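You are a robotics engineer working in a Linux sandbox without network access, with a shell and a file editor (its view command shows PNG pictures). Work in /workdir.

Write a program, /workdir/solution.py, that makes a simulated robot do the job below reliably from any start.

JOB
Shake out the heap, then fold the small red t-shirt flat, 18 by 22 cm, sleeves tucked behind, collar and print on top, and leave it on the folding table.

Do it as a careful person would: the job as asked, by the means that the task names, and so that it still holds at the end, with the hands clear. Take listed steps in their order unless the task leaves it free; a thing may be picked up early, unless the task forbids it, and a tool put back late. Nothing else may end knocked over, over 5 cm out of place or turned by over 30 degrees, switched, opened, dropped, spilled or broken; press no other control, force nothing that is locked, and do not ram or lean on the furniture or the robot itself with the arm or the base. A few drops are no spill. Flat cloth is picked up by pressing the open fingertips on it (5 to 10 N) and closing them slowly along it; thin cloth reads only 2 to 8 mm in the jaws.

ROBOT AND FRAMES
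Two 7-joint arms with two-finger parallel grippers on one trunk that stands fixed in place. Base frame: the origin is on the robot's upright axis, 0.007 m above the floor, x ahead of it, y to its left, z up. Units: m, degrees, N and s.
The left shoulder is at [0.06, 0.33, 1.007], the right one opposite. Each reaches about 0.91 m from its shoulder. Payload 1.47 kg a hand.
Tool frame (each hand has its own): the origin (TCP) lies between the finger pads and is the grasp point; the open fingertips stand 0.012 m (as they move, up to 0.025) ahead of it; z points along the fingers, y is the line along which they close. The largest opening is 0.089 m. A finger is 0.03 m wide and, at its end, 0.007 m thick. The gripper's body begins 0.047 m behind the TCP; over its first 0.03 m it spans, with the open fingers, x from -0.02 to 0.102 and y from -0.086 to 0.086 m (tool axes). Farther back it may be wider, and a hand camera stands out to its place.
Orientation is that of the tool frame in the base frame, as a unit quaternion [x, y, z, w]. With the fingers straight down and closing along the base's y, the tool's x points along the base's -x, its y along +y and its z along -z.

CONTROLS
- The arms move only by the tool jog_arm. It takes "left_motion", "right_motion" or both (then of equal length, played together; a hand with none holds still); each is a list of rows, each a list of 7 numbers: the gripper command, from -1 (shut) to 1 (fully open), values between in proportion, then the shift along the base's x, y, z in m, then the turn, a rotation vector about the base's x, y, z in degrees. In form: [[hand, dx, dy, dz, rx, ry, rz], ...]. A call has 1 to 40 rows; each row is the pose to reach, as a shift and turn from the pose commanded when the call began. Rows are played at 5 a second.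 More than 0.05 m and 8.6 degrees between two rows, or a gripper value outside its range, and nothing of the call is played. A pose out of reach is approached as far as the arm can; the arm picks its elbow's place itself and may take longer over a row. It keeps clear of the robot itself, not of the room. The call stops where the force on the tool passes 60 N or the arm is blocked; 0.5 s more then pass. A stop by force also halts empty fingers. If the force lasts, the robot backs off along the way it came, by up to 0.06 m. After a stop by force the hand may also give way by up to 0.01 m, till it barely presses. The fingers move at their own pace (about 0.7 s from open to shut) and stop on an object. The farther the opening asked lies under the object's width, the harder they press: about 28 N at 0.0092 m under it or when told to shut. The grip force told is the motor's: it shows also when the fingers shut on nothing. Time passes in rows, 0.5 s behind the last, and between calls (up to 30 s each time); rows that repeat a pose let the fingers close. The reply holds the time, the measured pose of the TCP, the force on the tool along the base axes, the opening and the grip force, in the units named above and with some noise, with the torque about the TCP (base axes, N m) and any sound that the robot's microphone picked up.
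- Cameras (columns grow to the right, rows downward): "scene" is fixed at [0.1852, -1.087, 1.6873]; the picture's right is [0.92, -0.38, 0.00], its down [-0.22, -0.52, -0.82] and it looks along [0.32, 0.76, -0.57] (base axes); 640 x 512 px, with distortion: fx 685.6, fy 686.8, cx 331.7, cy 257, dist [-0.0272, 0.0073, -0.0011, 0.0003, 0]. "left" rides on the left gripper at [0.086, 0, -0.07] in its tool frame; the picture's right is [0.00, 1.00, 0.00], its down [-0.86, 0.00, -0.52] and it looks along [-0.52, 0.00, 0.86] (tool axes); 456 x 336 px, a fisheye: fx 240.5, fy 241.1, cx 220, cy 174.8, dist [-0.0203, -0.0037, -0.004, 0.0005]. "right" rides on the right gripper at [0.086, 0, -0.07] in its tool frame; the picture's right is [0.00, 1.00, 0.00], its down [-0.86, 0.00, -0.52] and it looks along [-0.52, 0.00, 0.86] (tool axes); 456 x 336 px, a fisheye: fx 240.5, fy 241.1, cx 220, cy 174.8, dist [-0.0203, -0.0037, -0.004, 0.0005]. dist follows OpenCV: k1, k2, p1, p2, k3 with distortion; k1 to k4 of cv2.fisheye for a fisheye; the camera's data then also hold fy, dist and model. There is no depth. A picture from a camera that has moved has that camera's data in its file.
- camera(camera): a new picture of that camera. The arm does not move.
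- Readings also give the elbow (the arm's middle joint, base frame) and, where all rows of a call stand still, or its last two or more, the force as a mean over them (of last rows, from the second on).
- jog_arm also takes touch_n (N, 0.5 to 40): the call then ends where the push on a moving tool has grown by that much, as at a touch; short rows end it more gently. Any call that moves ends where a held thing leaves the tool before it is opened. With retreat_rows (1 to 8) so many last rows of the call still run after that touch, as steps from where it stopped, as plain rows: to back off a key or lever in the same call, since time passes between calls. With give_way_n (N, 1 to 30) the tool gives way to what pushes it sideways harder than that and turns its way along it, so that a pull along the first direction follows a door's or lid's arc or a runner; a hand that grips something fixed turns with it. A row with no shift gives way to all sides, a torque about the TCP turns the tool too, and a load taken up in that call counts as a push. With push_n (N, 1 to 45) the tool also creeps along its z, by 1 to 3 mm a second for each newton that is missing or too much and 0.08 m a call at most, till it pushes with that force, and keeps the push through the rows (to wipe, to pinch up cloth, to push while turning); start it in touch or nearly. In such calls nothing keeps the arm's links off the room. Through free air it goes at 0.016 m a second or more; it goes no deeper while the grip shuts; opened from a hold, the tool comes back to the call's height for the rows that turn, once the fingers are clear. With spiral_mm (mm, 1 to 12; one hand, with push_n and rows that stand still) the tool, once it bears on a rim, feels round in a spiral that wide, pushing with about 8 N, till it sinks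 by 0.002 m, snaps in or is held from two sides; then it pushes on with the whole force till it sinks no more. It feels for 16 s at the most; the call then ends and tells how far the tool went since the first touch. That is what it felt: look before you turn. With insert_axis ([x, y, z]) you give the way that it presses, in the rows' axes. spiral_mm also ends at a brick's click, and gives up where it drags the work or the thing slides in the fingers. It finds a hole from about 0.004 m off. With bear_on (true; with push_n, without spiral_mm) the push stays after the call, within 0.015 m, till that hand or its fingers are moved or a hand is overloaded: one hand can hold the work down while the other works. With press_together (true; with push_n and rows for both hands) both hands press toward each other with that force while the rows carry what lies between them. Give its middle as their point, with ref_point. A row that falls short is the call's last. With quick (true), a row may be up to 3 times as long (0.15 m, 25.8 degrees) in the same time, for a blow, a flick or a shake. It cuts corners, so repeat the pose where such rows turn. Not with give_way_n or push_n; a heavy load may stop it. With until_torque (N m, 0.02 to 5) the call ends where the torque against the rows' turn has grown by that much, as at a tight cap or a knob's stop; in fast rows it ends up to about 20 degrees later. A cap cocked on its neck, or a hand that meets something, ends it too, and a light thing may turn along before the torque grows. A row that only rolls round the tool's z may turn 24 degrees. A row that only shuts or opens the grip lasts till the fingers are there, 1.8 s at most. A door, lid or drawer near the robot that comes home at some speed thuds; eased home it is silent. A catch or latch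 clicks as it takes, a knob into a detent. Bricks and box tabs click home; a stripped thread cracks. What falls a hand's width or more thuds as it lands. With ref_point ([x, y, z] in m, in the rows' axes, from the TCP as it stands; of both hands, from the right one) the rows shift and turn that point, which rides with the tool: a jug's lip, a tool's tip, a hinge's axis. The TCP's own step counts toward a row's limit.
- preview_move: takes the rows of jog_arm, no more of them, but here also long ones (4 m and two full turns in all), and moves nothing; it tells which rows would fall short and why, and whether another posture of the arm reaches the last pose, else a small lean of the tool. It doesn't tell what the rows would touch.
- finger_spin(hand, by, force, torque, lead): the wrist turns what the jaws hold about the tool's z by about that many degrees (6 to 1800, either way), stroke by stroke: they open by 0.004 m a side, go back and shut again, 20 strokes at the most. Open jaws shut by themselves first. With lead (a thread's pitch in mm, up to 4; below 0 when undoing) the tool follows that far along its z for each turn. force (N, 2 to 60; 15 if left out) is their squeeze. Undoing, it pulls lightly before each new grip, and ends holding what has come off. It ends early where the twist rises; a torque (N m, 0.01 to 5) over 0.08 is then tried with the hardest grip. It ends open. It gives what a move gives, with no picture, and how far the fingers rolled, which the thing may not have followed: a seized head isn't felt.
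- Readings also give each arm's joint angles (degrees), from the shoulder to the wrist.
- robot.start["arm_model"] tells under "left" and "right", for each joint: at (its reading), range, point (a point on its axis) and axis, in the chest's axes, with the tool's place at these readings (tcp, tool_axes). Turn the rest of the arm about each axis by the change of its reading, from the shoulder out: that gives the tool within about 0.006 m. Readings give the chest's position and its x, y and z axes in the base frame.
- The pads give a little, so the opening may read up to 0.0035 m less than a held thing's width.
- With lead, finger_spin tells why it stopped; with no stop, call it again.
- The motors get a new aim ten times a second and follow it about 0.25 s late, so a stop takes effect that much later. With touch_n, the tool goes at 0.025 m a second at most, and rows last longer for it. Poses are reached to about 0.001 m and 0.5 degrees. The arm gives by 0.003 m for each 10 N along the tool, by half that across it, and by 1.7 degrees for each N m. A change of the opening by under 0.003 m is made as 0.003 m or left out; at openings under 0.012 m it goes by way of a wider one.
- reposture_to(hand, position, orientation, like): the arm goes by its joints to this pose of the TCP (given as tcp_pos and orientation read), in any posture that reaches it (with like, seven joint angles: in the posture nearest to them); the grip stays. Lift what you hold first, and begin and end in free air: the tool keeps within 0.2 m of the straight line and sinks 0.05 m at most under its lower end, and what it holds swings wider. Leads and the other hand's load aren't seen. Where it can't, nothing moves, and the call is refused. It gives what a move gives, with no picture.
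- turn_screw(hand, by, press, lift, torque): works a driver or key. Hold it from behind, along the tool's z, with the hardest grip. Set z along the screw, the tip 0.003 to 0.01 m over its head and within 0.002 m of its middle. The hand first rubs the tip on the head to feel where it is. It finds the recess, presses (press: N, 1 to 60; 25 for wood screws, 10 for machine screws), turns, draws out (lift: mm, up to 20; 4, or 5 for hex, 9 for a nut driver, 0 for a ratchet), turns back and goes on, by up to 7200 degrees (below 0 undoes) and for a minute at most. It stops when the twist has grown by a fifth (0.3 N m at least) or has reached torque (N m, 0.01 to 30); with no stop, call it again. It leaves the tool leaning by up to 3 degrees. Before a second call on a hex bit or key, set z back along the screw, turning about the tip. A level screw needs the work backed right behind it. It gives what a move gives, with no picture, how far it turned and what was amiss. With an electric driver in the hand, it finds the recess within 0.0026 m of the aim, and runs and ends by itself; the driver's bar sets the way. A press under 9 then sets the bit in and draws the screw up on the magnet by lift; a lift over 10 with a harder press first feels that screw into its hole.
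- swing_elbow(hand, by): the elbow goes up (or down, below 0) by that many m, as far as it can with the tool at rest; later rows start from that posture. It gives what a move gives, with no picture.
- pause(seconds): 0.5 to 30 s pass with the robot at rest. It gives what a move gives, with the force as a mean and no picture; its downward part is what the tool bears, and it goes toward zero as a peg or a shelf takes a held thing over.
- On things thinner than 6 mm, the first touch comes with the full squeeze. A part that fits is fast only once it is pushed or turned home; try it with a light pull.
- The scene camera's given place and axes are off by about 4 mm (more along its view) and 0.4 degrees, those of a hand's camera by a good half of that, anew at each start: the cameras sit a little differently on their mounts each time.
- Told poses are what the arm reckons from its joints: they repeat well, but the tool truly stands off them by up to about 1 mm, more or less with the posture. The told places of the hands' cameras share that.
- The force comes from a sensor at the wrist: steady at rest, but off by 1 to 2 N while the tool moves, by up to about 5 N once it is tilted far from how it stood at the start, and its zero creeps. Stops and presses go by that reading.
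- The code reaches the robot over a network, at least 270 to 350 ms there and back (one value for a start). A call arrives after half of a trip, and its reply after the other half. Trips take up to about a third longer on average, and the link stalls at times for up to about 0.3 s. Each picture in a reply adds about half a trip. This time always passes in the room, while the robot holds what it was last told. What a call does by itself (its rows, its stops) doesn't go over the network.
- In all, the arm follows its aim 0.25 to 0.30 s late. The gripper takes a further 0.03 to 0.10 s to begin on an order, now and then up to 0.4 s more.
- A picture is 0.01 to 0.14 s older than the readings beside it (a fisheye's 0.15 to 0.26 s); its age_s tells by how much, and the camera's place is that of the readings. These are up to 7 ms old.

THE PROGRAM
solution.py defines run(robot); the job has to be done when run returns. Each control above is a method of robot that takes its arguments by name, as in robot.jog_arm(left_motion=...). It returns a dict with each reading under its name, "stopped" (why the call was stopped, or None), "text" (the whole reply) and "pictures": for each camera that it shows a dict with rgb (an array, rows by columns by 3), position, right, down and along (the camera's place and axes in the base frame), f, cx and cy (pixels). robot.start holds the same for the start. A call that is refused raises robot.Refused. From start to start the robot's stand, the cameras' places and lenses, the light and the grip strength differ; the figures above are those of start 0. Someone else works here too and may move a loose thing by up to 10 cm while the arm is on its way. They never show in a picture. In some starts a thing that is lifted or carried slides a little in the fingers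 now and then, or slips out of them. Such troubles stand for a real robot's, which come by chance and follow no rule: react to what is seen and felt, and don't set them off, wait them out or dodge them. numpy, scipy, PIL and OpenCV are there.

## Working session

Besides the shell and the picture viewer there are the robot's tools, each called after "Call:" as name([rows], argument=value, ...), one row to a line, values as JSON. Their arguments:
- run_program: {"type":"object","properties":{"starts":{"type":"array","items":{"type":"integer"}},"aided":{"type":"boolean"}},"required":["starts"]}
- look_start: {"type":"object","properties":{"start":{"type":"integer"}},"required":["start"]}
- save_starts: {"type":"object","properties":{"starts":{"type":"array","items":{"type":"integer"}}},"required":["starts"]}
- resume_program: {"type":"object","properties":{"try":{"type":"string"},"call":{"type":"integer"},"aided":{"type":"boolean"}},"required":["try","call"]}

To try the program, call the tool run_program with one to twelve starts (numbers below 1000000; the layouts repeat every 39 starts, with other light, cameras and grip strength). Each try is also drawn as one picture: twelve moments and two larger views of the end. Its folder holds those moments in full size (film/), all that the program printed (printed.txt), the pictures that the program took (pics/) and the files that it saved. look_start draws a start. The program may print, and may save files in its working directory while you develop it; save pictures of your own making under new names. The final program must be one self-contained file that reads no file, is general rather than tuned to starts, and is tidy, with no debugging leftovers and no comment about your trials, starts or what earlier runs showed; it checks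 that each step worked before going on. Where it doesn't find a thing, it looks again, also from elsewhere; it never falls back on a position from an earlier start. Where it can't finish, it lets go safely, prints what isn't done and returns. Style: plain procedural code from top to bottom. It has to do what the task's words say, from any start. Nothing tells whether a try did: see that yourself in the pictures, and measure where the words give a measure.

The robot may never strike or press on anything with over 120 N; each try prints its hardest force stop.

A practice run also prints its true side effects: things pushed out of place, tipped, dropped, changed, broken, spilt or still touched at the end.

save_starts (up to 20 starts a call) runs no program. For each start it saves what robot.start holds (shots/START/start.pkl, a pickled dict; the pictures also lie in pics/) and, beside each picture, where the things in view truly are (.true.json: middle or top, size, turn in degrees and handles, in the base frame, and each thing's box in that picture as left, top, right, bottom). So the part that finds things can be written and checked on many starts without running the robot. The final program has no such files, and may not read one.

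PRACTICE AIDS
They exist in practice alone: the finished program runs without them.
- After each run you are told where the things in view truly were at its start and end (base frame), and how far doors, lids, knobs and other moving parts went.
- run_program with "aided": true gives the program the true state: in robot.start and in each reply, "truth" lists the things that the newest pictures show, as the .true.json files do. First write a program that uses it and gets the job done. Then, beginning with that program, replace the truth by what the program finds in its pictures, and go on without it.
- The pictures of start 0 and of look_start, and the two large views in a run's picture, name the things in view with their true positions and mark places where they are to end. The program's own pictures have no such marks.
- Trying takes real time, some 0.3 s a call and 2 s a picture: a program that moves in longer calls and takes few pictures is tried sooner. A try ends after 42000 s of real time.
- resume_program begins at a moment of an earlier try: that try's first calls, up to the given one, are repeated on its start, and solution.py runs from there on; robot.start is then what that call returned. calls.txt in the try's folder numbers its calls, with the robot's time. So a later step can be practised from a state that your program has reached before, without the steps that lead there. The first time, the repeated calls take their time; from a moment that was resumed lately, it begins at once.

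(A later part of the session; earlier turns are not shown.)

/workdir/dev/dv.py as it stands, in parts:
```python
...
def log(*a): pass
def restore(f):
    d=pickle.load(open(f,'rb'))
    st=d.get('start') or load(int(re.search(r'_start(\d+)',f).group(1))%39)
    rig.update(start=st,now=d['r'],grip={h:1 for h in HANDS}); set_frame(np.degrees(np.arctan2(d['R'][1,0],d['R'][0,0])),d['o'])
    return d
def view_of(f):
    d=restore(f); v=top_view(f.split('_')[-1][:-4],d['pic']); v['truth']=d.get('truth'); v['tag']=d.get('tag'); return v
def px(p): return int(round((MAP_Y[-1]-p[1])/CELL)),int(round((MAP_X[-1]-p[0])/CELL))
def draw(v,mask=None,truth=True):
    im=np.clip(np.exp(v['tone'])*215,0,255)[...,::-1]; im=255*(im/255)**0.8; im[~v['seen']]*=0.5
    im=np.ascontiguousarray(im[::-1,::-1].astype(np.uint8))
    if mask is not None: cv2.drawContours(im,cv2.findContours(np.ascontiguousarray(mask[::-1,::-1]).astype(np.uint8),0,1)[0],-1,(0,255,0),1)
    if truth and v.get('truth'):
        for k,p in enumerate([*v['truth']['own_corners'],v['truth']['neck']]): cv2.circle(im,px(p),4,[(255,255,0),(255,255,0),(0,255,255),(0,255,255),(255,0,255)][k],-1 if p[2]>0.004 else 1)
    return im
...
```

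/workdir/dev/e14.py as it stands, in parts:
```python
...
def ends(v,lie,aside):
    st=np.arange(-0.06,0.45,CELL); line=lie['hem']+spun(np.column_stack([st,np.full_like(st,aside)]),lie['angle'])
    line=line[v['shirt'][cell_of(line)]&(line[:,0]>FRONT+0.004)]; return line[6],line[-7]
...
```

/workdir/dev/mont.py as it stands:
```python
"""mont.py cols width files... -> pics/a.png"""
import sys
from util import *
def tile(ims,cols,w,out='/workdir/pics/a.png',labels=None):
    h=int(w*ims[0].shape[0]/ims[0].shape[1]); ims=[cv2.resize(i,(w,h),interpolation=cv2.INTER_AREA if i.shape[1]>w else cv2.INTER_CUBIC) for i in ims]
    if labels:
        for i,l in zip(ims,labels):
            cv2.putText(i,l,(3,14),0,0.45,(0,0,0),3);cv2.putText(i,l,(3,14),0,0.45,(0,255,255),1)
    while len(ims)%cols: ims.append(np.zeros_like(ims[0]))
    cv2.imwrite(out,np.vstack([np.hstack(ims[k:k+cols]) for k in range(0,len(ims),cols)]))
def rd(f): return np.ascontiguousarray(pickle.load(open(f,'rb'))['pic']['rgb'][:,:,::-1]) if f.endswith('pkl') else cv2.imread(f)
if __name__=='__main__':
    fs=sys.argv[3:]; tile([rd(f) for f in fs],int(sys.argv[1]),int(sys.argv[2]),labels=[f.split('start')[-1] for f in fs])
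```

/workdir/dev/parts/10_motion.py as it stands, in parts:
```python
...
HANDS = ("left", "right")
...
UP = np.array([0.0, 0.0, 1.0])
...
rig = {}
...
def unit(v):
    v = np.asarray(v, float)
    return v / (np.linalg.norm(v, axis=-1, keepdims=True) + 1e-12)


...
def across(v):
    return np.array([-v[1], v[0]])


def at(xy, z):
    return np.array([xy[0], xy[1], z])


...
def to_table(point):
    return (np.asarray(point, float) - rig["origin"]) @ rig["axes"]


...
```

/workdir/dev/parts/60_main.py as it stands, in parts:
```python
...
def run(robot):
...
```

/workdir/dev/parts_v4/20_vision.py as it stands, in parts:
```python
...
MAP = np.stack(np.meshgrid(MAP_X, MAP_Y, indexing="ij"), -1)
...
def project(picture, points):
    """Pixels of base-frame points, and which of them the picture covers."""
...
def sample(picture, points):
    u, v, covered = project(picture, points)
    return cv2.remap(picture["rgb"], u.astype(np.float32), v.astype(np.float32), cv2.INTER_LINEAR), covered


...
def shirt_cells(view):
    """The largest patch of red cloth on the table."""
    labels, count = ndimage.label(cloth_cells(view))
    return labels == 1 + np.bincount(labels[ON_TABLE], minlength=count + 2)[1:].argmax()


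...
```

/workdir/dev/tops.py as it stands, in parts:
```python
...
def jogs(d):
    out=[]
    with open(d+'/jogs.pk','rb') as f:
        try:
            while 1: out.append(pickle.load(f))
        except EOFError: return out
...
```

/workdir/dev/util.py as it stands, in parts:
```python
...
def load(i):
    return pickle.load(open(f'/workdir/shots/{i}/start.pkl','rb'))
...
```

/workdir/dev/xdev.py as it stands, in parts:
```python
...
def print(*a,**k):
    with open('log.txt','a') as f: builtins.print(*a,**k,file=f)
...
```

```bash
cd /workdir/dev && python3 brief.py ../runs/023_start*; cat last.py; cat tops.py
```

```text
7 732s |.19 |.19 |.31 ?? short landing 0.005 |.29 |.39 ?? |.56 ?lTl |.66 -?lNl |.8 HlHr |.83 Fr |.66 Fr |.53 . Fr |.48 . . . . SW |.47 . . . S.190 |.25 rect 0.210 0.186 0.860 27.360 Not the print is not on top !<the print is not on top (right room [-0.01, 0.183,> |.25 |.24 -?? |.27 |.45 ??s |.55 |.38 ?? |.59 HlTl |.73 ?l?r |.47 |.4 ?? |.58 CAP
8 774s |.2 |.2 |.21 |.29 ?? |.69 ?lCl |.66 ?lSl |.85 HlHrs |.78 Fr |.66 Fr |.52 Fr |.5 Fr |.46 . . SW |.45 S.010 |.26 rect 0.200 0.199 0.862 46.440 Not the fold is uneven or off size, 20 by 20 cm !<the fold is uneven or off size, 20 by 20 cm (left > |.26 |.29 ?? !<lost hold of the cloth (left reach [-0.125, 0.207,> |.35 ?? |.73 -HrHl |.84 HlHrs !<lost hold of the cloth (left reach [-0.191, 0.009,> |.41 ?? short landing 0.011 |.48 ?rTr |.9 Fr |.68 Fr |.55 Fr |.48 . . SW |.46 S.010 |.25 rect 0.203 0.200 0.745 9.720 Not the print is not on top !<the print is not on top (left room [-0.098, 0.09, > |.25 |.37 ?? |.61 CAP
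10 806s |.18 |.18 |.2 |.39 ?? |.7 HrCr |.88 HrHl |.91 HlHrs |.91 Fl |.73 Fl |.5 Fl |.45 . . SW |.44 S.010 |.25 rect 0.196 0.214 0.838 21.280 Not the print is not on top !<the print is not on top (arms [-0.118, -0.238, 0.1> |.25 |.41 ?? |.53 Tr?r |.67 Sr?r |.82 ?lHr |.71 |.4 ?? |.47 |.39 ?? |.37 |.28 ?? |.45 |.31 ?? |.43 |.37 ?? |.44 CAP
11 822s |.22 |.22 |.39 ?? |.56 ?rTrs !<found the shirt moved (arms [0.108, -0.343, 0.117]> |.43 ??s |.52 -SlTr |.59 ClHl |.58 |.31 ?? |.56 HrTr |.66 ------?rNr |.63 ?rHl |.43 |.36 ?? |.76 TlHl |.63 HlHr |.85 Fr |.7 Fr |.51 Fr |.49 . . SW |.45 S.010 |.28 rect 0.193 0.239 0.845 29.680 Not the print is not on top !<the print is not on top (right room [0.035, 0.067,> |.28 |.46 TrNl |.54 ?lTl |.64 CAP
12 1070s |.18 |.18 |.2 |.19 |.24 |.21 |.26 -----??s |.47 |.41 -------??s |.39 ---------------??s |.35 -----??s |.37 ---------------??s |.38 ---------------------??s |.32 -------------??s |.34 -------------------??s |.35 -------------??s |.39 ---------------??s |.37 ?? |.72 --------------------TlHrs |.37 ---------??s |.36 -??s |.35 --------?? |.48 --------------------------?rHrs |.39 -----------??s |.37 CAP
16 788s |.22 |.22 |.29 ?? |.33 |.26 ?? |.34 |.34 ?? |.35 |.4 ?? |.68 HrTr |.82 HlHr |.9 Fl |.75 Fl |.58 Fl |.55 . . SW |.53 S.010 |.28 rect 0.206 0.215 0.831 21.120 Not the print is not on top !<the print is not on top (right reach [-0.337, -0.2> |.28 |.31 ?? |.31 |.39 ?? |.41 |.45 ?? |.49 Tr?r |.54 TlCr |.47 Tl?l |.76 CAP
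17 738s |.19 |.19 STOPPED stopped in row 4 (right hand): the held thing left t !<was stopped trying to shake the shirt None> |.22 |.32 ?? short landing 0.004 |.27 |.39 ?? |.47 |.41 ?? |.55 -?rTr |.69 SrTl |.67 ClHl |.74 ?lHr |.97 Fr |.76 Fr |.44 Fr |.4 . . SW |.37 !<the sides are not folded in evenly (arms [-0.145, > |.37 |.49 ??s short landing 0.007 |.22 |.28 ?? |.37 |.36 ?? |.49 ?rTr |.58 CAP
18 794s |.21 |.21 |.37 ?? |.6 TrHr |.81 ?lHr |.68 |.4 ?? |.48 |.37 ?? |.67 HrCr |.88 HrHl |.62 Tr?r |.82 HlHr |.92 Fl |.63 Fl |.53 Fl |.48 . . SW |.48 S.010 |.25 rect 0.184 0.222 0.806 19.680 Not the print is not on top !<the print is not on top (right reach [-0.322, -0.3> |.25 |.38 ?? |.52 TrHr |.69 ?r?r |.71 ClSr |.66 HrTr |.73 CAP
19 818s |.21 |.21 |.38 ?? |.58 -AlHls |.49 HlHr |.96 HlHrs !<lost hold of the cloth (left room [-0.237, 0.168, > |.4 ?? |.58 ?rTr |.89 Fr |.65 Fr |.47 . . SW |.46 Fr |.45 . . . . . . !<could not bring the shirt's shoulders within reach> |.45 . . . . . . !<could not bring the shirt's shoulders within reach> |.45 . . . . . . SW |.45 S.010 |.24 rect 0.179 0.213 0.877 41.040 done None !<again (left room [-0.091, 0.042, 0.109])> |.24 |.27 ?? |.48 ?rTr |.87 -?rHls !<lost hold of the cloth (arms [-0.133, 0.012, 0.085> |.35 -?? |.5 |.41 ?? short landing 0.011 |.33 |.31 ?? |.41 CAP
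21 808s |.19 |.19 |.26 |.4 ?? |.7 HlTl |.91 HlHrs |.89 Fr |.69 Fr |.53 Fr |.52 . . SW |.51 S.010 |.28 rect 0.205 0.223 0.877 44.200 Not the fold is uneven or off size, 20 by 22 cm !<the fold is uneven or off size, 20 by 22 cm (left > |.28 |.35 ?? |.41 |.33 ?? |.6 ?rTr |.9 ---?rHls |.85 Hl?rs |.88 Fr |.71 Fr |.52 Fr |.48 . . SW |.49 S.010 |.24 rect 0.194 0.195 0.839 28.000 Not the print is not on top !<the print is not on top (left reach [-0.084, 0.128> |.24 |.29 ?? |.67 ?lTl |.85 CAP
22 870s |.18 |.18 |.33 ?? |.41 |.39 ?? |.44 |.41 ?? |.68 HrCr |.85 Hr?l |.9 HlHrs |.85 HlHr |.94 Fl |.68 Fl |.55 Fl |.47 . . SW |.47 S.010 |.27 rect 0.188 0.238 0.860 26.680 Not the print is not on top !<the print is not on top (arms [-0.007, -0.261, 0.1> |.27 |.3 ?? |.34 |.26 ?? |.75 -HlTl |.76 HrHl |.89 HlHrs |.84 Fl |.69 Fl |.52 Fl |.5 Fl |.46 . . SW |.46 CAP
29 778s |.23 |.23 |.41 ?? |.37 |.37 ?? |.45 ?lTl |.69 ?l?rs |.51 -?lNl |.34 STOPPED stopped in row 3 (right hand): the held thing left t !<was stopped trying to lift the shirt (right room [> |.35 |.37 -?? |.55 HrHl |.64 ------?rTl |.64 HrTr |.63 |.37 ----?? |.6 ArHr |.66 ?lHrs |.74 |.39 ?? |.42 |.4 ?? |.66 TrTl |.72 CAP
"""last.py n cols width run... : the last n top views"""
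from dv import *
from tops import jogs
ims=[];lab=[]
for r in sys.argv[4:]:
    d=r if '/' in r else '../runs/'+r; J=jogs(d); fs=sorted(glob.glob(d+'/s*_top_*')); T=[pickle.load(open(f,'rb'))['r']['t'] for f in fs]+[1e9]
    K=[k for k in range(len(fs)) if not(k and T[k]-T[k-1]<4.5)][-int(sys.argv[1]):]
    for k in K:
        f=fs[k]; v=view_of(f); im=draw(v,None); nxt=[t for t in T if t>T[k]+4.5][0]
        for a,kw,b in J:
            if 'push_n' in kw and T[k]<b['t']<nxt:
                for h in HANDS:
                    if h+'_motion' in kw:
                        p=to_table(b[h+'_tcp_pos']); y=(rig['axes'].T@Rotation.from_quat(b[h+'_orientation']).as_matrix())[:,1]*0.02
                        cv2.line(im,px(p-y),px(p+y),(0,200,0),1); cv2.putText(im,f"{h[0]}{b[h+'_gripper_width']*1000:.1f}",px(p+[0.025,0.02,0]),0,0.4,(255,0,0),1)
        ims.append(crop(im)); lab.append(r.split('start')[-1]+f.split('/')[-1][:4]+f" {T[k]:.0f}s")
tile(ims,int(sys.argv[2]),int(sys.argv[3]),labels=lab)
"""tops.py cols width run... : top views of runs with the pinch places"""
from dv import *
def jogs(d):
    out=[]
    with open(d+'/jogs.pk','rb') as f:
        try:
            while 1: out.append(pickle.load(f))
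        except EOFError: return out
if __name__=='__main__':
  ims=[];lab=[]
  for r in sys.argv[3:]:
    d=r if '/' in r else '../runs/'+r; J=jogs(d); fs=sorted(glob.glob(d+'/s*_top_*')); T=[pickle.load(open(f,'rb'))['r']['t'] for f in fs]+[1e9]
    for k,f in enumerate(fs):
        if k and T[k]-T[k-1]<4.5: continue
        v=view_of(f); im=draw(v,None); nxt=[t for t in T if t>T[k]+4.5][0]
        for a,kw,b in J:
            if 'push_n' in kw and T[k]<b['t']<nxt:
                for h in HANDS:
                    if h+'_motion' in kw:
                        p=to_table(b[h+'_tcp_pos']); y=(rig['axes'].T@Rotation.from_quat(b[h+'_orientation']).as_matrix())[:,1]*0.02
                        cv2.line(im,px(p-y),px(p+y),(0,200,0),2); cv2.putText(im,f"{h[0]}{b[h+'_gripper_width']*1000:.1f}",px(p+[0.025,0.02,0]),0,0.45,(255,0,0),1)
        ims.append(crop(im)); lab.append(r.split('start')[-1]+f.split('/')[-1][:4]+f" {T[k]:.0f}s")
  tile(ims,int(sys.argv[1]),int(sys.argv[2]),labels=lab)
```

```bash
cd /workdir/dev && cat dv.py; cat > packs.py <<'E'
"""packs.py cols width run... : strip before S and packet after"""
from dv import *
import re
ims=[];lab=[]
for d in sys.argv[3:]:
    seq=[]
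    for l in open(d+'/log.txt'):
        if l.startswith('=='): seq.append(l.split()[1])
        if l.strip().startswith('rect'):
            for s in seq[-2:]:
                f=glob.glob(f'{d}/{s}_top_*')[0]; v=view_of(f); p=v['picture']
                c=MAP[shirt_cells(v)].mean(0); h=0.25 if s!=seq[-1] else 0.15
                g=np.linspace(h,-h,400); P=np.stack(np.meshgrid(c[0]+g,c[1]+g,indexing='ij'),-1)
                rgb,_=sample(p,np.dstack([P,np.full(P.shape[:2],0.004)])@rig['axes'].T+rig['origin'])
                ims.append(rgb); lab.append(d.split('start')[-1]+s+(' '+' '.join(l.split()[1:3]) if s==seq[-1] else ''))
tile(ims,int(sys.argv[1]),int(sys.argv[2]),labels=lab)
E
python3 packs.py 6 300 ../runs/023_start*
```

```text
"""dev helpers that load the solution's parts"""
import sys,re
from util import *
import util
from mont import tile
for f in sorted(glob.glob('/workdir/dev/parts/*.py')): exec(compile(open(f).read(),f,'exec'))
def log(*a): pass
def restore(f):
    d=pickle.load(open(f,'rb'))
    st=d.get('start') or load(int(re.search(r'_start(\d+)',f).group(1))%39)
    rig.update(start=st,now=d['r'],grip={h:1 for h in HANDS}); set_frame(np.degrees(np.arctan2(d['R'][1,0],d['R'][0,0])),d['o'])
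    return d
def view_of(f):
    d=restore(f); v=top_view(f.split('_')[-1][:-4],d['pic']); v['truth']=d.get('truth'); v['tag']=d.get('tag'); return v
def px(p): return int(round((MAP_Y[-1]-p[1])/CELL)),int(round((MAP_X[-1]-p[0])/CELL))
def draw(v,mask=None,truth=True):
    im=np.clip(np.exp(v['tone'])*215,0,255)[...,::-1]; im=255*(im/255)**0.8; im[~v['seen']]*=0.5
    im=np.ascontiguousarray(im[::-1,::-1].astype(np.uint8))
    if mask is not None: cv2.drawContours(im,cv2.findContours(np.ascontiguousarray(mask[::-1,::-1]).astype(np.uint8),0,1)[0],-1,(0,255,0),1)
    if truth and v.get('truth'):
        for k,p in enumerate([*v['truth']['own_corners'],v['truth']['neck']]): cv2.circle(im,px(p),4,[(255,255,0),(255,255,0),(0,255,255),(0,255,255),(255,0,255)][k],-1 if p[2]>0.004 else 1)
    return im
def crop(im): return im[40:335,170:540]
if __name__=='__main__':
    ims=[];fs=sys.argv[3:]
    for f in fs:
        v=view_of(f); ims.append(crop(draw(v,shirt_cells(v))))
    tile(ims,int(sys.argv[1]),int(sys.argv[2]),labels=[f.split('start')[-1][:-4] for f in fs])
```

View /workdir/pics/a.png

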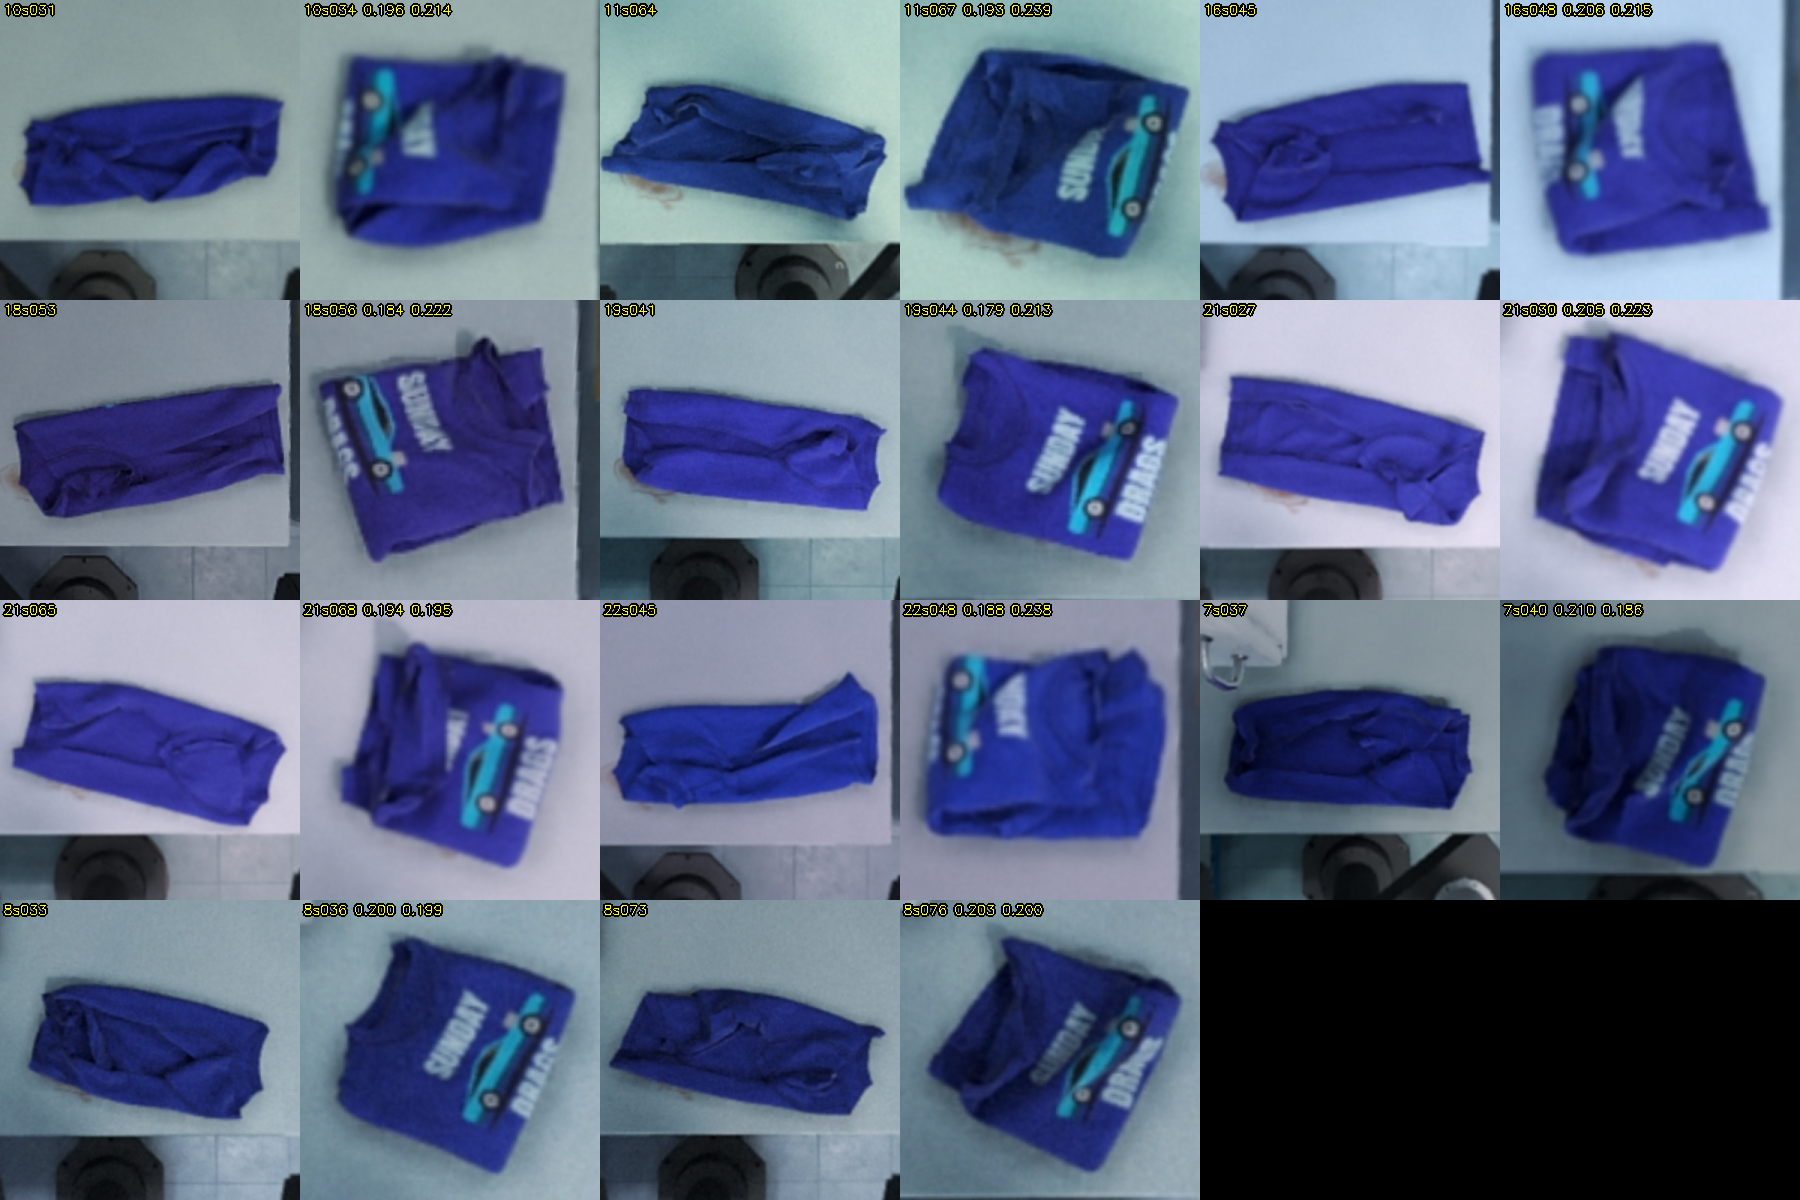

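```bash
cd /workdir/dev && sed -i 's/ims.append(rgb)/ims.append(np.ascontiguousarray(rgb[...,::-1]))/' packs.py && cat > sinfo.py <<'E'
"""details of the half folds"""
from dv import *
from tops import jogs
np.set_printoptions(precision=3,suppress=True,linewidth=200)
ims=[];lab=[]
for d in sys.argv[1:]:
    seq=[];J=jogs(d)
    for l in open(d+'/log.txt'):
        if l.startswith('=='): seq.append(l.split())
        if l.strip().startswith('rect'):
            f=glob.glob(f'{d}/{seq[-2][1]}_top_*')[0]; dd=restore(f); t0=dd['r']['t']; t1=float(seq[-1][2][:-1])
            K=[k for k,(a,kw,b) in enumerate(J) if t0<b['t']<t1 and 'push_n' in kw]
            k=K[-1]
            print(d.split('start')[-1],seq[-1][1],'top',seq[-1][-1],l.strip())
            for h in HANDS:
                def st(b): return to_table(b[h+'_tcp_pos']),rig['axes'].T@Rotation.from_quat(b[h+'_orientation']).as_matrix(),b[h+'_gripper_width']*1000
                p0,T0,w0=st(J[k][2]); p1,T1,w1=st(J[k+1][2]); p2,T2,w2=st(J[k+2][2])
                way=unit((p1-p0)[:2]); B=np.array([at(way,0),at(across(way),0),UP])
                print('  ',h[0],p0,'travel %.3f z1 %.3f'%(np.linalg.norm((p1-p0)[:2]),p1[2]),'w %.1f %.1f'%(w0,w1),'z0',(B@T0[:,2]).round(2),'y0',(B@T0[:,1]).round(2),'z1',(B@T1[:,2]).round(2),'y1',(B@T1[:,1]).round(2),'out',(B@(p2-p1)).round(2))
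            n=int(seq[-1][1][1:]); f=glob.glob(f'{d}/s{n+1:03d}_scene*')
            v=view_of(glob.glob(f'{d}/{seq[-1][1]}_top_*')[0]); c=MAP[shirt_cells(v)].mean(0)
            p=restore(f[0])['pic']; u,vv,_=project(p,rig['axes']@at(c,0.01)+rig['origin']); u,vv=int(u),int(vv)
            ims.append(cv2.resize(np.ascontiguousarray(np.pad(p['rgb'],((100,100),(100,100),(0,0)))[vv+25:vv+175,u:u+200,::-1]),None,fx=2,fy=2,interpolation=cv2.INTER_CUBIC)); lab.append(d.split('start')[-1]+seq[-1][1])
tile(ims,4,400,labels=lab)
E
python3 sinfo.py ../runs/023_start*
```

```text
10 s034 top 0.056 rect 0.196 0.214 0.838 21.280
   l [-0.009  0.098  0.029] travel 0.358 z1 0.039 w 7.9 3.2 z0 [ 0.01  0.01 -1.  ] y0 [1.   0.   0.01] z1 [-0.1   0.19 -0.98] y1 [ 0.99  0.05 -0.09] out [ 0.02 -0.    0.11]
   r [-0.127  0.1    0.032] travel 0.362 z1 0.031 w 2.2 2.2 z0 [ 0.33  0.59 -0.74] y0 [ 0.87 -0.5  -0.01] z1 [-0.28  0.59 -0.76] y1 [ 0.62 -0.5  -0.61] out [0.02 0.   0.12]
11 s067 top 0.048 rect 0.193 0.239 0.845 29.680
   l [-0.136 -0.234  0.031] travel 0.341 z1 0.038 w 5.9 2.5 z0 [-0.17 -0.66 -0.73] y0 [-0.96  0.26 -0.01] z1 [-0.37 -0.65 -0.66] y1 [-0.93  0.27  0.25] out [0.02 0.   0.11]
   r [-0.028 -0.283  0.028] travel 0.348 z1 0.032 w 5.3 4.7 z0 [ 0.01 -0.01 -1.  ] y0 [-1.    0.01 -0.01] z1 [-0.37 -0.04 -0.93] y1 [-0.93  0.02  0.37] out [0.02 0.   0.12]
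16 s048 top 0.054 rect 0.206 0.215 0.831 21.120
   l [-0.007  0.093  0.03 ] travel 0.358 z1 0.035 w 5.6 5.6 z0 [ 0.   -0.34 -0.94] y0 [1. 0. 0.] z1 [-0.02 -0.03 -1.  ] y1 [ 0.99  0.13 -0.02] out [ 0.02 -0.    0.12]
   r [-0.152  0.071  0.03 ] travel 0.358 z1 0.031 w 6.8 3.2 z0 [-0.    0.27 -0.96] y0 [1. 0. 0.] z1 [-0.51  0.68 -0.53] y1 [ 0.86  0.37 -0.36] out [ 0.02 -0.    0.12]
18 s056 top 0.042 rect 0.184 0.222 0.806 19.680
   l [-0.009  0.099  0.031] travel 0.354 z1 0.036 w 4.4 3.1 z0 [ 0.   -0.34 -0.94] y0 [1. 0. 0.] z1 [-0.03 -0.02 -1.  ] y1 [ 0.99  0.15 -0.03] out [ 0.02 -0.    0.11]
   r [-0.137  0.051  0.03 ] travel 0.354 z1 0.031 w 6.0 4.4 z0 [ 0.    0.27 -0.96] y0 [ 1. -0.  0.] z1 [-0.54  0.66 -0.52] y1 [ 0.84  0.37 -0.4 ] out [ 0.02 -0.    0.12]
19 s044 top 0.05 rect 0.179 0.213 0.877 41.040
   l [-0.131 -0.277  0.028] travel 0.351 z1 0.040 w 3.1 3.1 z0 [-0.69 -0.4  -0.6 ] y0 [-0.5   0.87 -0.01] z1 [-0.47 -0.4  -0.79] y1 [-0.47  0.87 -0.17] out [0.02 0.   0.11]
   r [-0.023 -0.296  0.031] travel 0.368 z1 0.036 w 7.7 3.1 z0 [ 0.1   0.32 -0.94] y0 [-0.97  0.26 -0.01] z1 [-0.25  0.11 -0.96] y1 [-0.9   0.35  0.27] out [0.02 0.   0.12]
21 s030 top 0.049 rect 0.205 0.223 0.877 44.200
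   l [-0.138 -0.204  0.03 ] travel 0.334 z1 0.038 w 2.9 2.9 z0 [-0.36 -0.36 -0.86] y0 [-0.71  0.7  -0.  ] z1 [-0.42 -0.36 -0.84] y1 [-0.7   0.71  0.05] out [0.   0.   0.12]
   r [-0.014 -0.237  0.031] travel 0.339 z1 0.038 w 2.9 2.9 z0 [-0.08  0.32 -0.94] y0 [-0.97 -0.25 -0.  ] z1 [-0.08 -0.08 -0.99] y1 [-0.98 -0.16  0.09] out [-0.   -0.    0.12]
21 s068 top 0.065 rect 0.194 0.195 0.839 28.000
   l [-0.161 -0.212  0.031] travel 0.328 z1 0.040 w 8.0 4.5 z0 [-0.36 -0.36 -0.86] y0 [-0.7   0.71  0.  ] z1 [-0.42 -0.36 -0.83] y1 [-0.7   0.71  0.05] out [0.   0.   0.11]
   r [-0.04  -0.252  0.031] travel 0.335 z1 0.039 w 7.7 3.5 z0 [-0.08  0.32 -0.94] y0 [-0.97 -0.26 -0.  ] z1 [-0.16  0.02 -0.99] y1 [-0.97 -0.17  0.16] out [-0.   -0.    0.12]
22 s048 top 0.055 rect 0.188 0.238 0.860 26.680
   l [0.007 0.089 0.031] travel 0.352 z1 0.034 w 5.9 3.2 z0 [ 0.   -0.34 -0.94] y0 [ 1. -0.  0.] z1 [-0.01  0.01 -1.  ] y1 [ 0.99  0.15 -0.01] out [ 0.02 -0.    0.11]
   r [-0.103  0.092  0.031] travel 0.351 z1 0.028 w 6.5 2.9 z0 [ 0.    0.51 -0.86] y0 [1.   0.   0.01] z1 [-0.61  0.56 -0.57] y1 [ 0.72  0.08 -0.69] out [ 0.02 -0.    0.12]
7 s040 top 0.058 rect 0.210 0.186 0.860 27.360
   l [-0.14  -0.044  0.031] travel 0.234 z1 0.038 w 4.1 4.1 z0 [-0.36 -0.36 -0.86] y0 [-0.7   0.71 -0.  ] z1 [-0.36 -0.35 -0.86] y1 [-0.7   0.71 -0.  ] out [0.   0.   0.12]
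   r [-0.015 -0.072  0.027] travel 0.235 z1 0.036 w 4.8 2.7 z0 [ 0.01 -0.   -1.  ] y0 [-1.    0.01 -0.01] z1 [ 0.  0. -1.] y1 [-1.    0.01 -0.  ] out [-0.    0.    0.12]
8 s036 top 0.038 rect 0.200 0.199 0.862 46.440
   l [-0.147 -0.188  0.031] travel 0.338 z1 0.037 w 7.6 7.2 z0 [-0.36 -0.36 -0.86] y0 [-0.7   0.71 -0.  ] z1 [-0.41 -0.36 -0.84] y1 [-0.7   0.71  0.04] out [0.02 0.   0.12]
   r [-0.024 -0.231  0.031] travel 0.342 z1 0.039 w 3.6 3.2 z0 [-0.09  0.32 -0.94] y0 [-0.97 -0.25  0.  ] z1 [-0.11 -0.04 -0.99] y1 [-0.98 -0.17  0.11] out [0.02 0.   0.12]
8 s076 top 0.071 rect 0.203 0.200 0.745 9.720
   l [-0.142 -0.205  0.03 ] travel 0.345 z1 0.038 w 4.8 4.8 z0 [-0.44 -0.26 -0.86] y0 [-0.5   0.87 -0.01] z1 [-0.42 -0.26 -0.87] y1 [-0.5   0.87 -0.02] out [0.02 0.   0.11]
   r [-0.032 -0.254  0.031] travel 0.352 z1 0.039 w 2.8 2.4 z0 [-0.09  0.33 -0.94] y0 [-0.97 -0.26 -0.  ] z1 [-0.17  0.01 -0.99] y1 [-0.97 -0.17  0.17] out [0.02 0.   0.12]
```

View /workdir/pics/a.png

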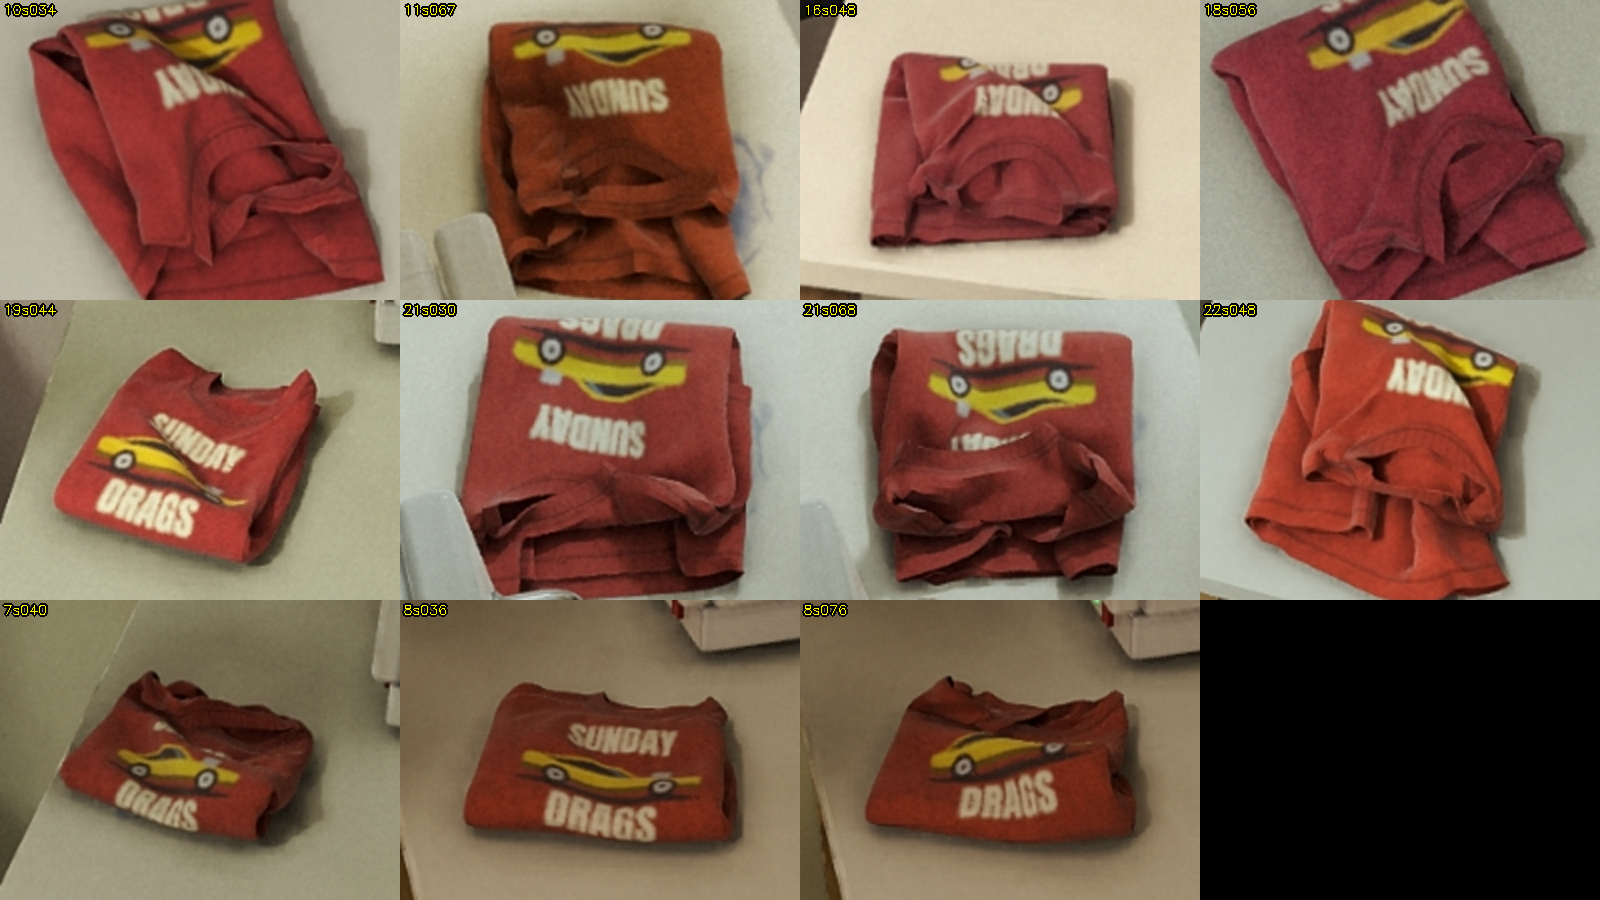

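```bash
cd /workdir/dev && cat > seq.py <<'E'
"""seq.py n cols width run... : n top views up to each finished fold, with the pinch places"""
from dv import *
from tops import jogs
ims=[];lab=[];n=int(sys.argv[1])
for r in sys.argv[4:]:
    d=r if '/' in r else '../runs/'+r; J=jogs(d); fs=sorted(glob.glob(d+'/s*_top_*')); T=[pickle.load(open(f,'rb'))['r']['t'] for f in fs]+[1e9]
    K=[k for k in range(len(fs)) if not(k and T[k]-T[k-1]<4.5)]; ends=[]
    for l in open(d+'/log.txt'):
        if l.startswith('=='): s=l.split()[1]
        if l.strip().startswith('rect') or 'not folded in evenly' in l: ends.append(s)
    for s in ends:
      for k in [k for k in K if fs[k].split('/')[-1][:4]<=s][-n:]:
        f=fs[k]; v=view_of(f); im=draw(v,None,False); nxt=[t for t in T if t>T[k]+4.5][0]
        for i,(a,kw,b) in enumerate(J):
            if 'push_n' in kw and T[k]<b['t']<nxt and f.split('/')[-1][:4]!=s:
                for h in HANDS:
                    if h+'_motion' in kw:
                        p=to_table(b[h+'_tcp_pos']); y=(rig['axes'].T@Rotation.from_quat(b[h+'_orientation']).as_matrix())[:,1]*0.02
                        cv2.line(im,px(p-y),px(p+y),(0,200,0),2); cv2.putText(im,f"{h[0]}{b[h+'_gripper_width']*1000:.1f}",px(p+[0.025,0.02,0]),0,0.4,(255,0,0),1)
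                        cv2.arrowedLine(im,px(p),px(to_table(J[i+1][2][h+'_tcp_pos'])),(255,255,0),1,tipLength=0.05)
        ims.append(im[50:335,200:520]); lab.append(r.split('start')[-1]+f.split('/')[-1][:4]+f" {T[k]:.0f}s")
tile(ims,int(sys.argv[2]),int(sys.argv[3]),labels=lab)
E
python3 seq.py 6 6 320 023_start10 023_start16 023_start18 023_start22
```

```text
(no output)
```

View /workdir/pics/a.png

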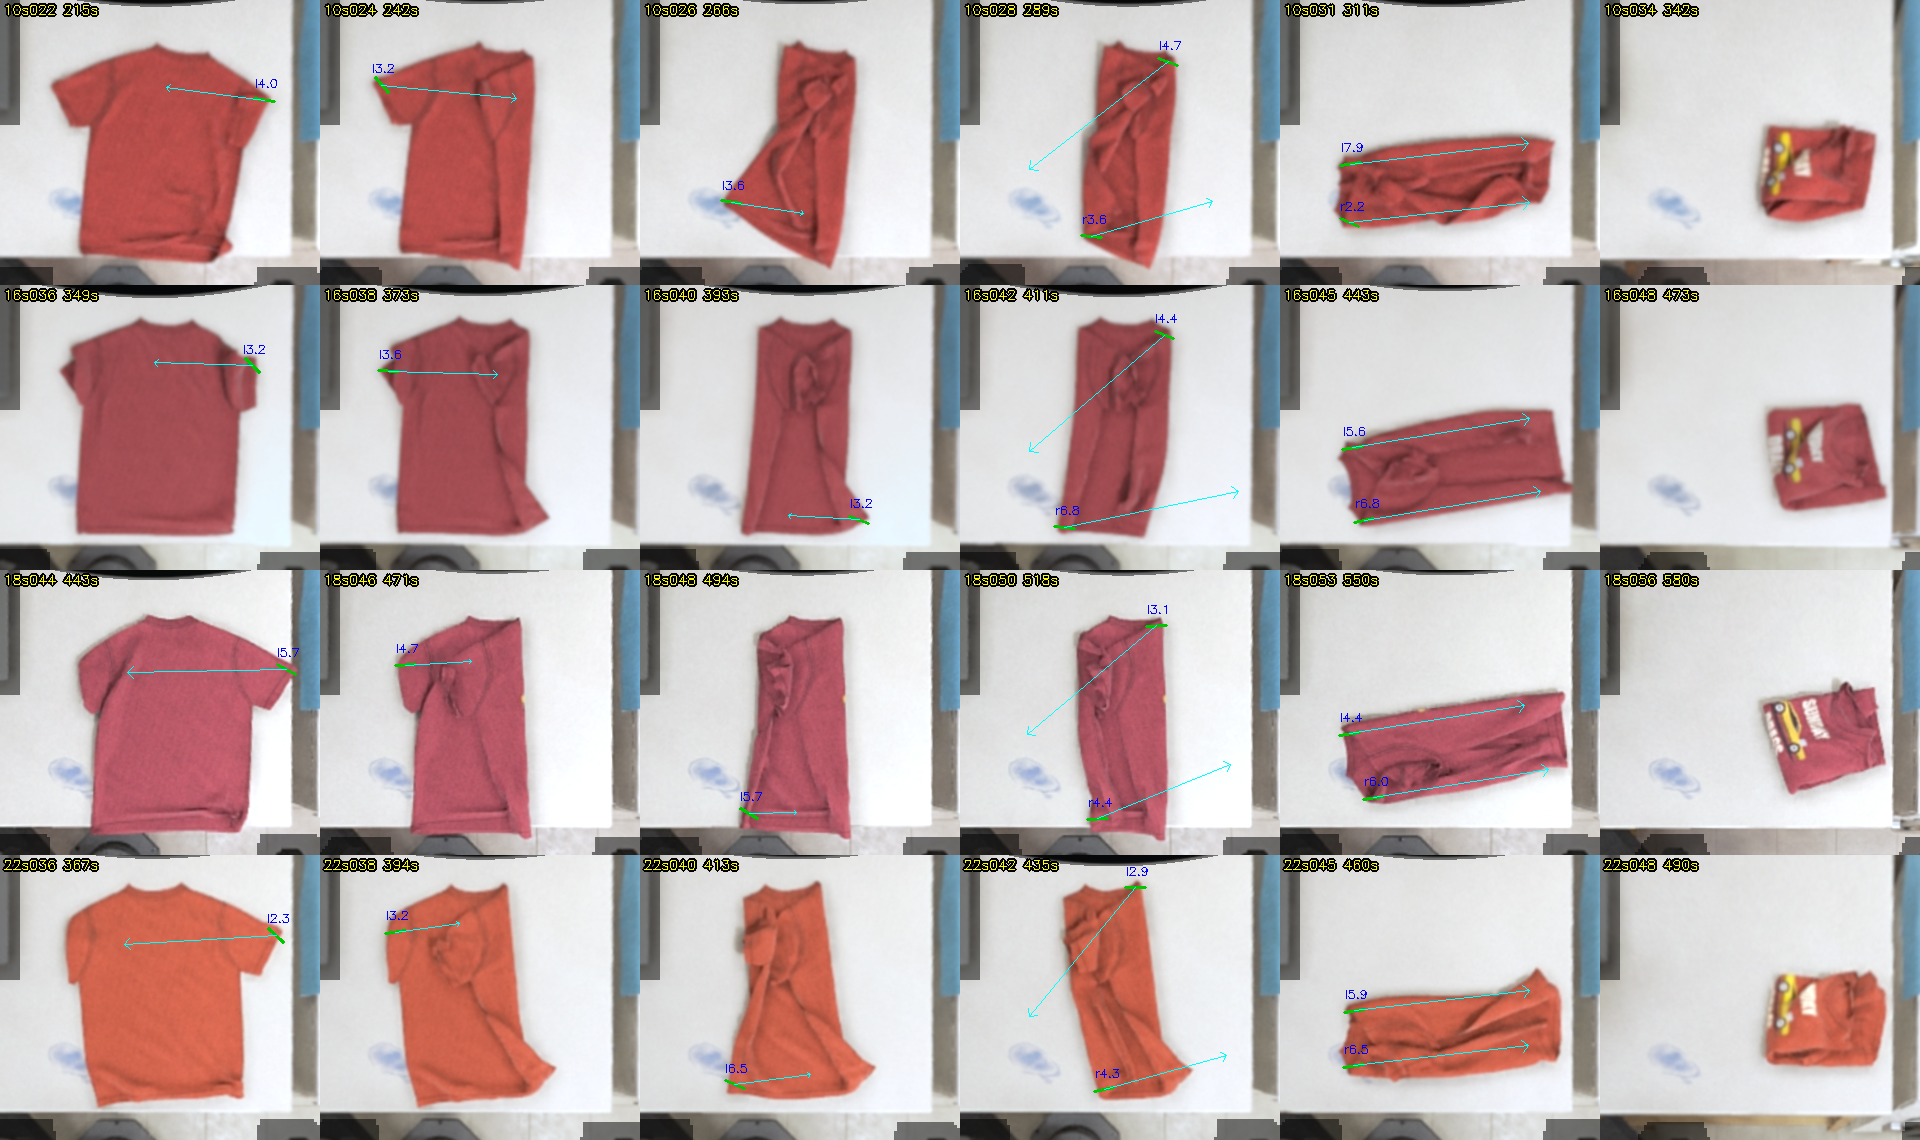

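```bash
cd /workdir/dev && python3 seq.py 6 6 320 023_start8 023_start21 023_start11 && cp ../pics/a.png ../pics/b.png && python3 seq.py 8 6 320 023_start19 023_start7 023_start17
```

```text
(no output)
```

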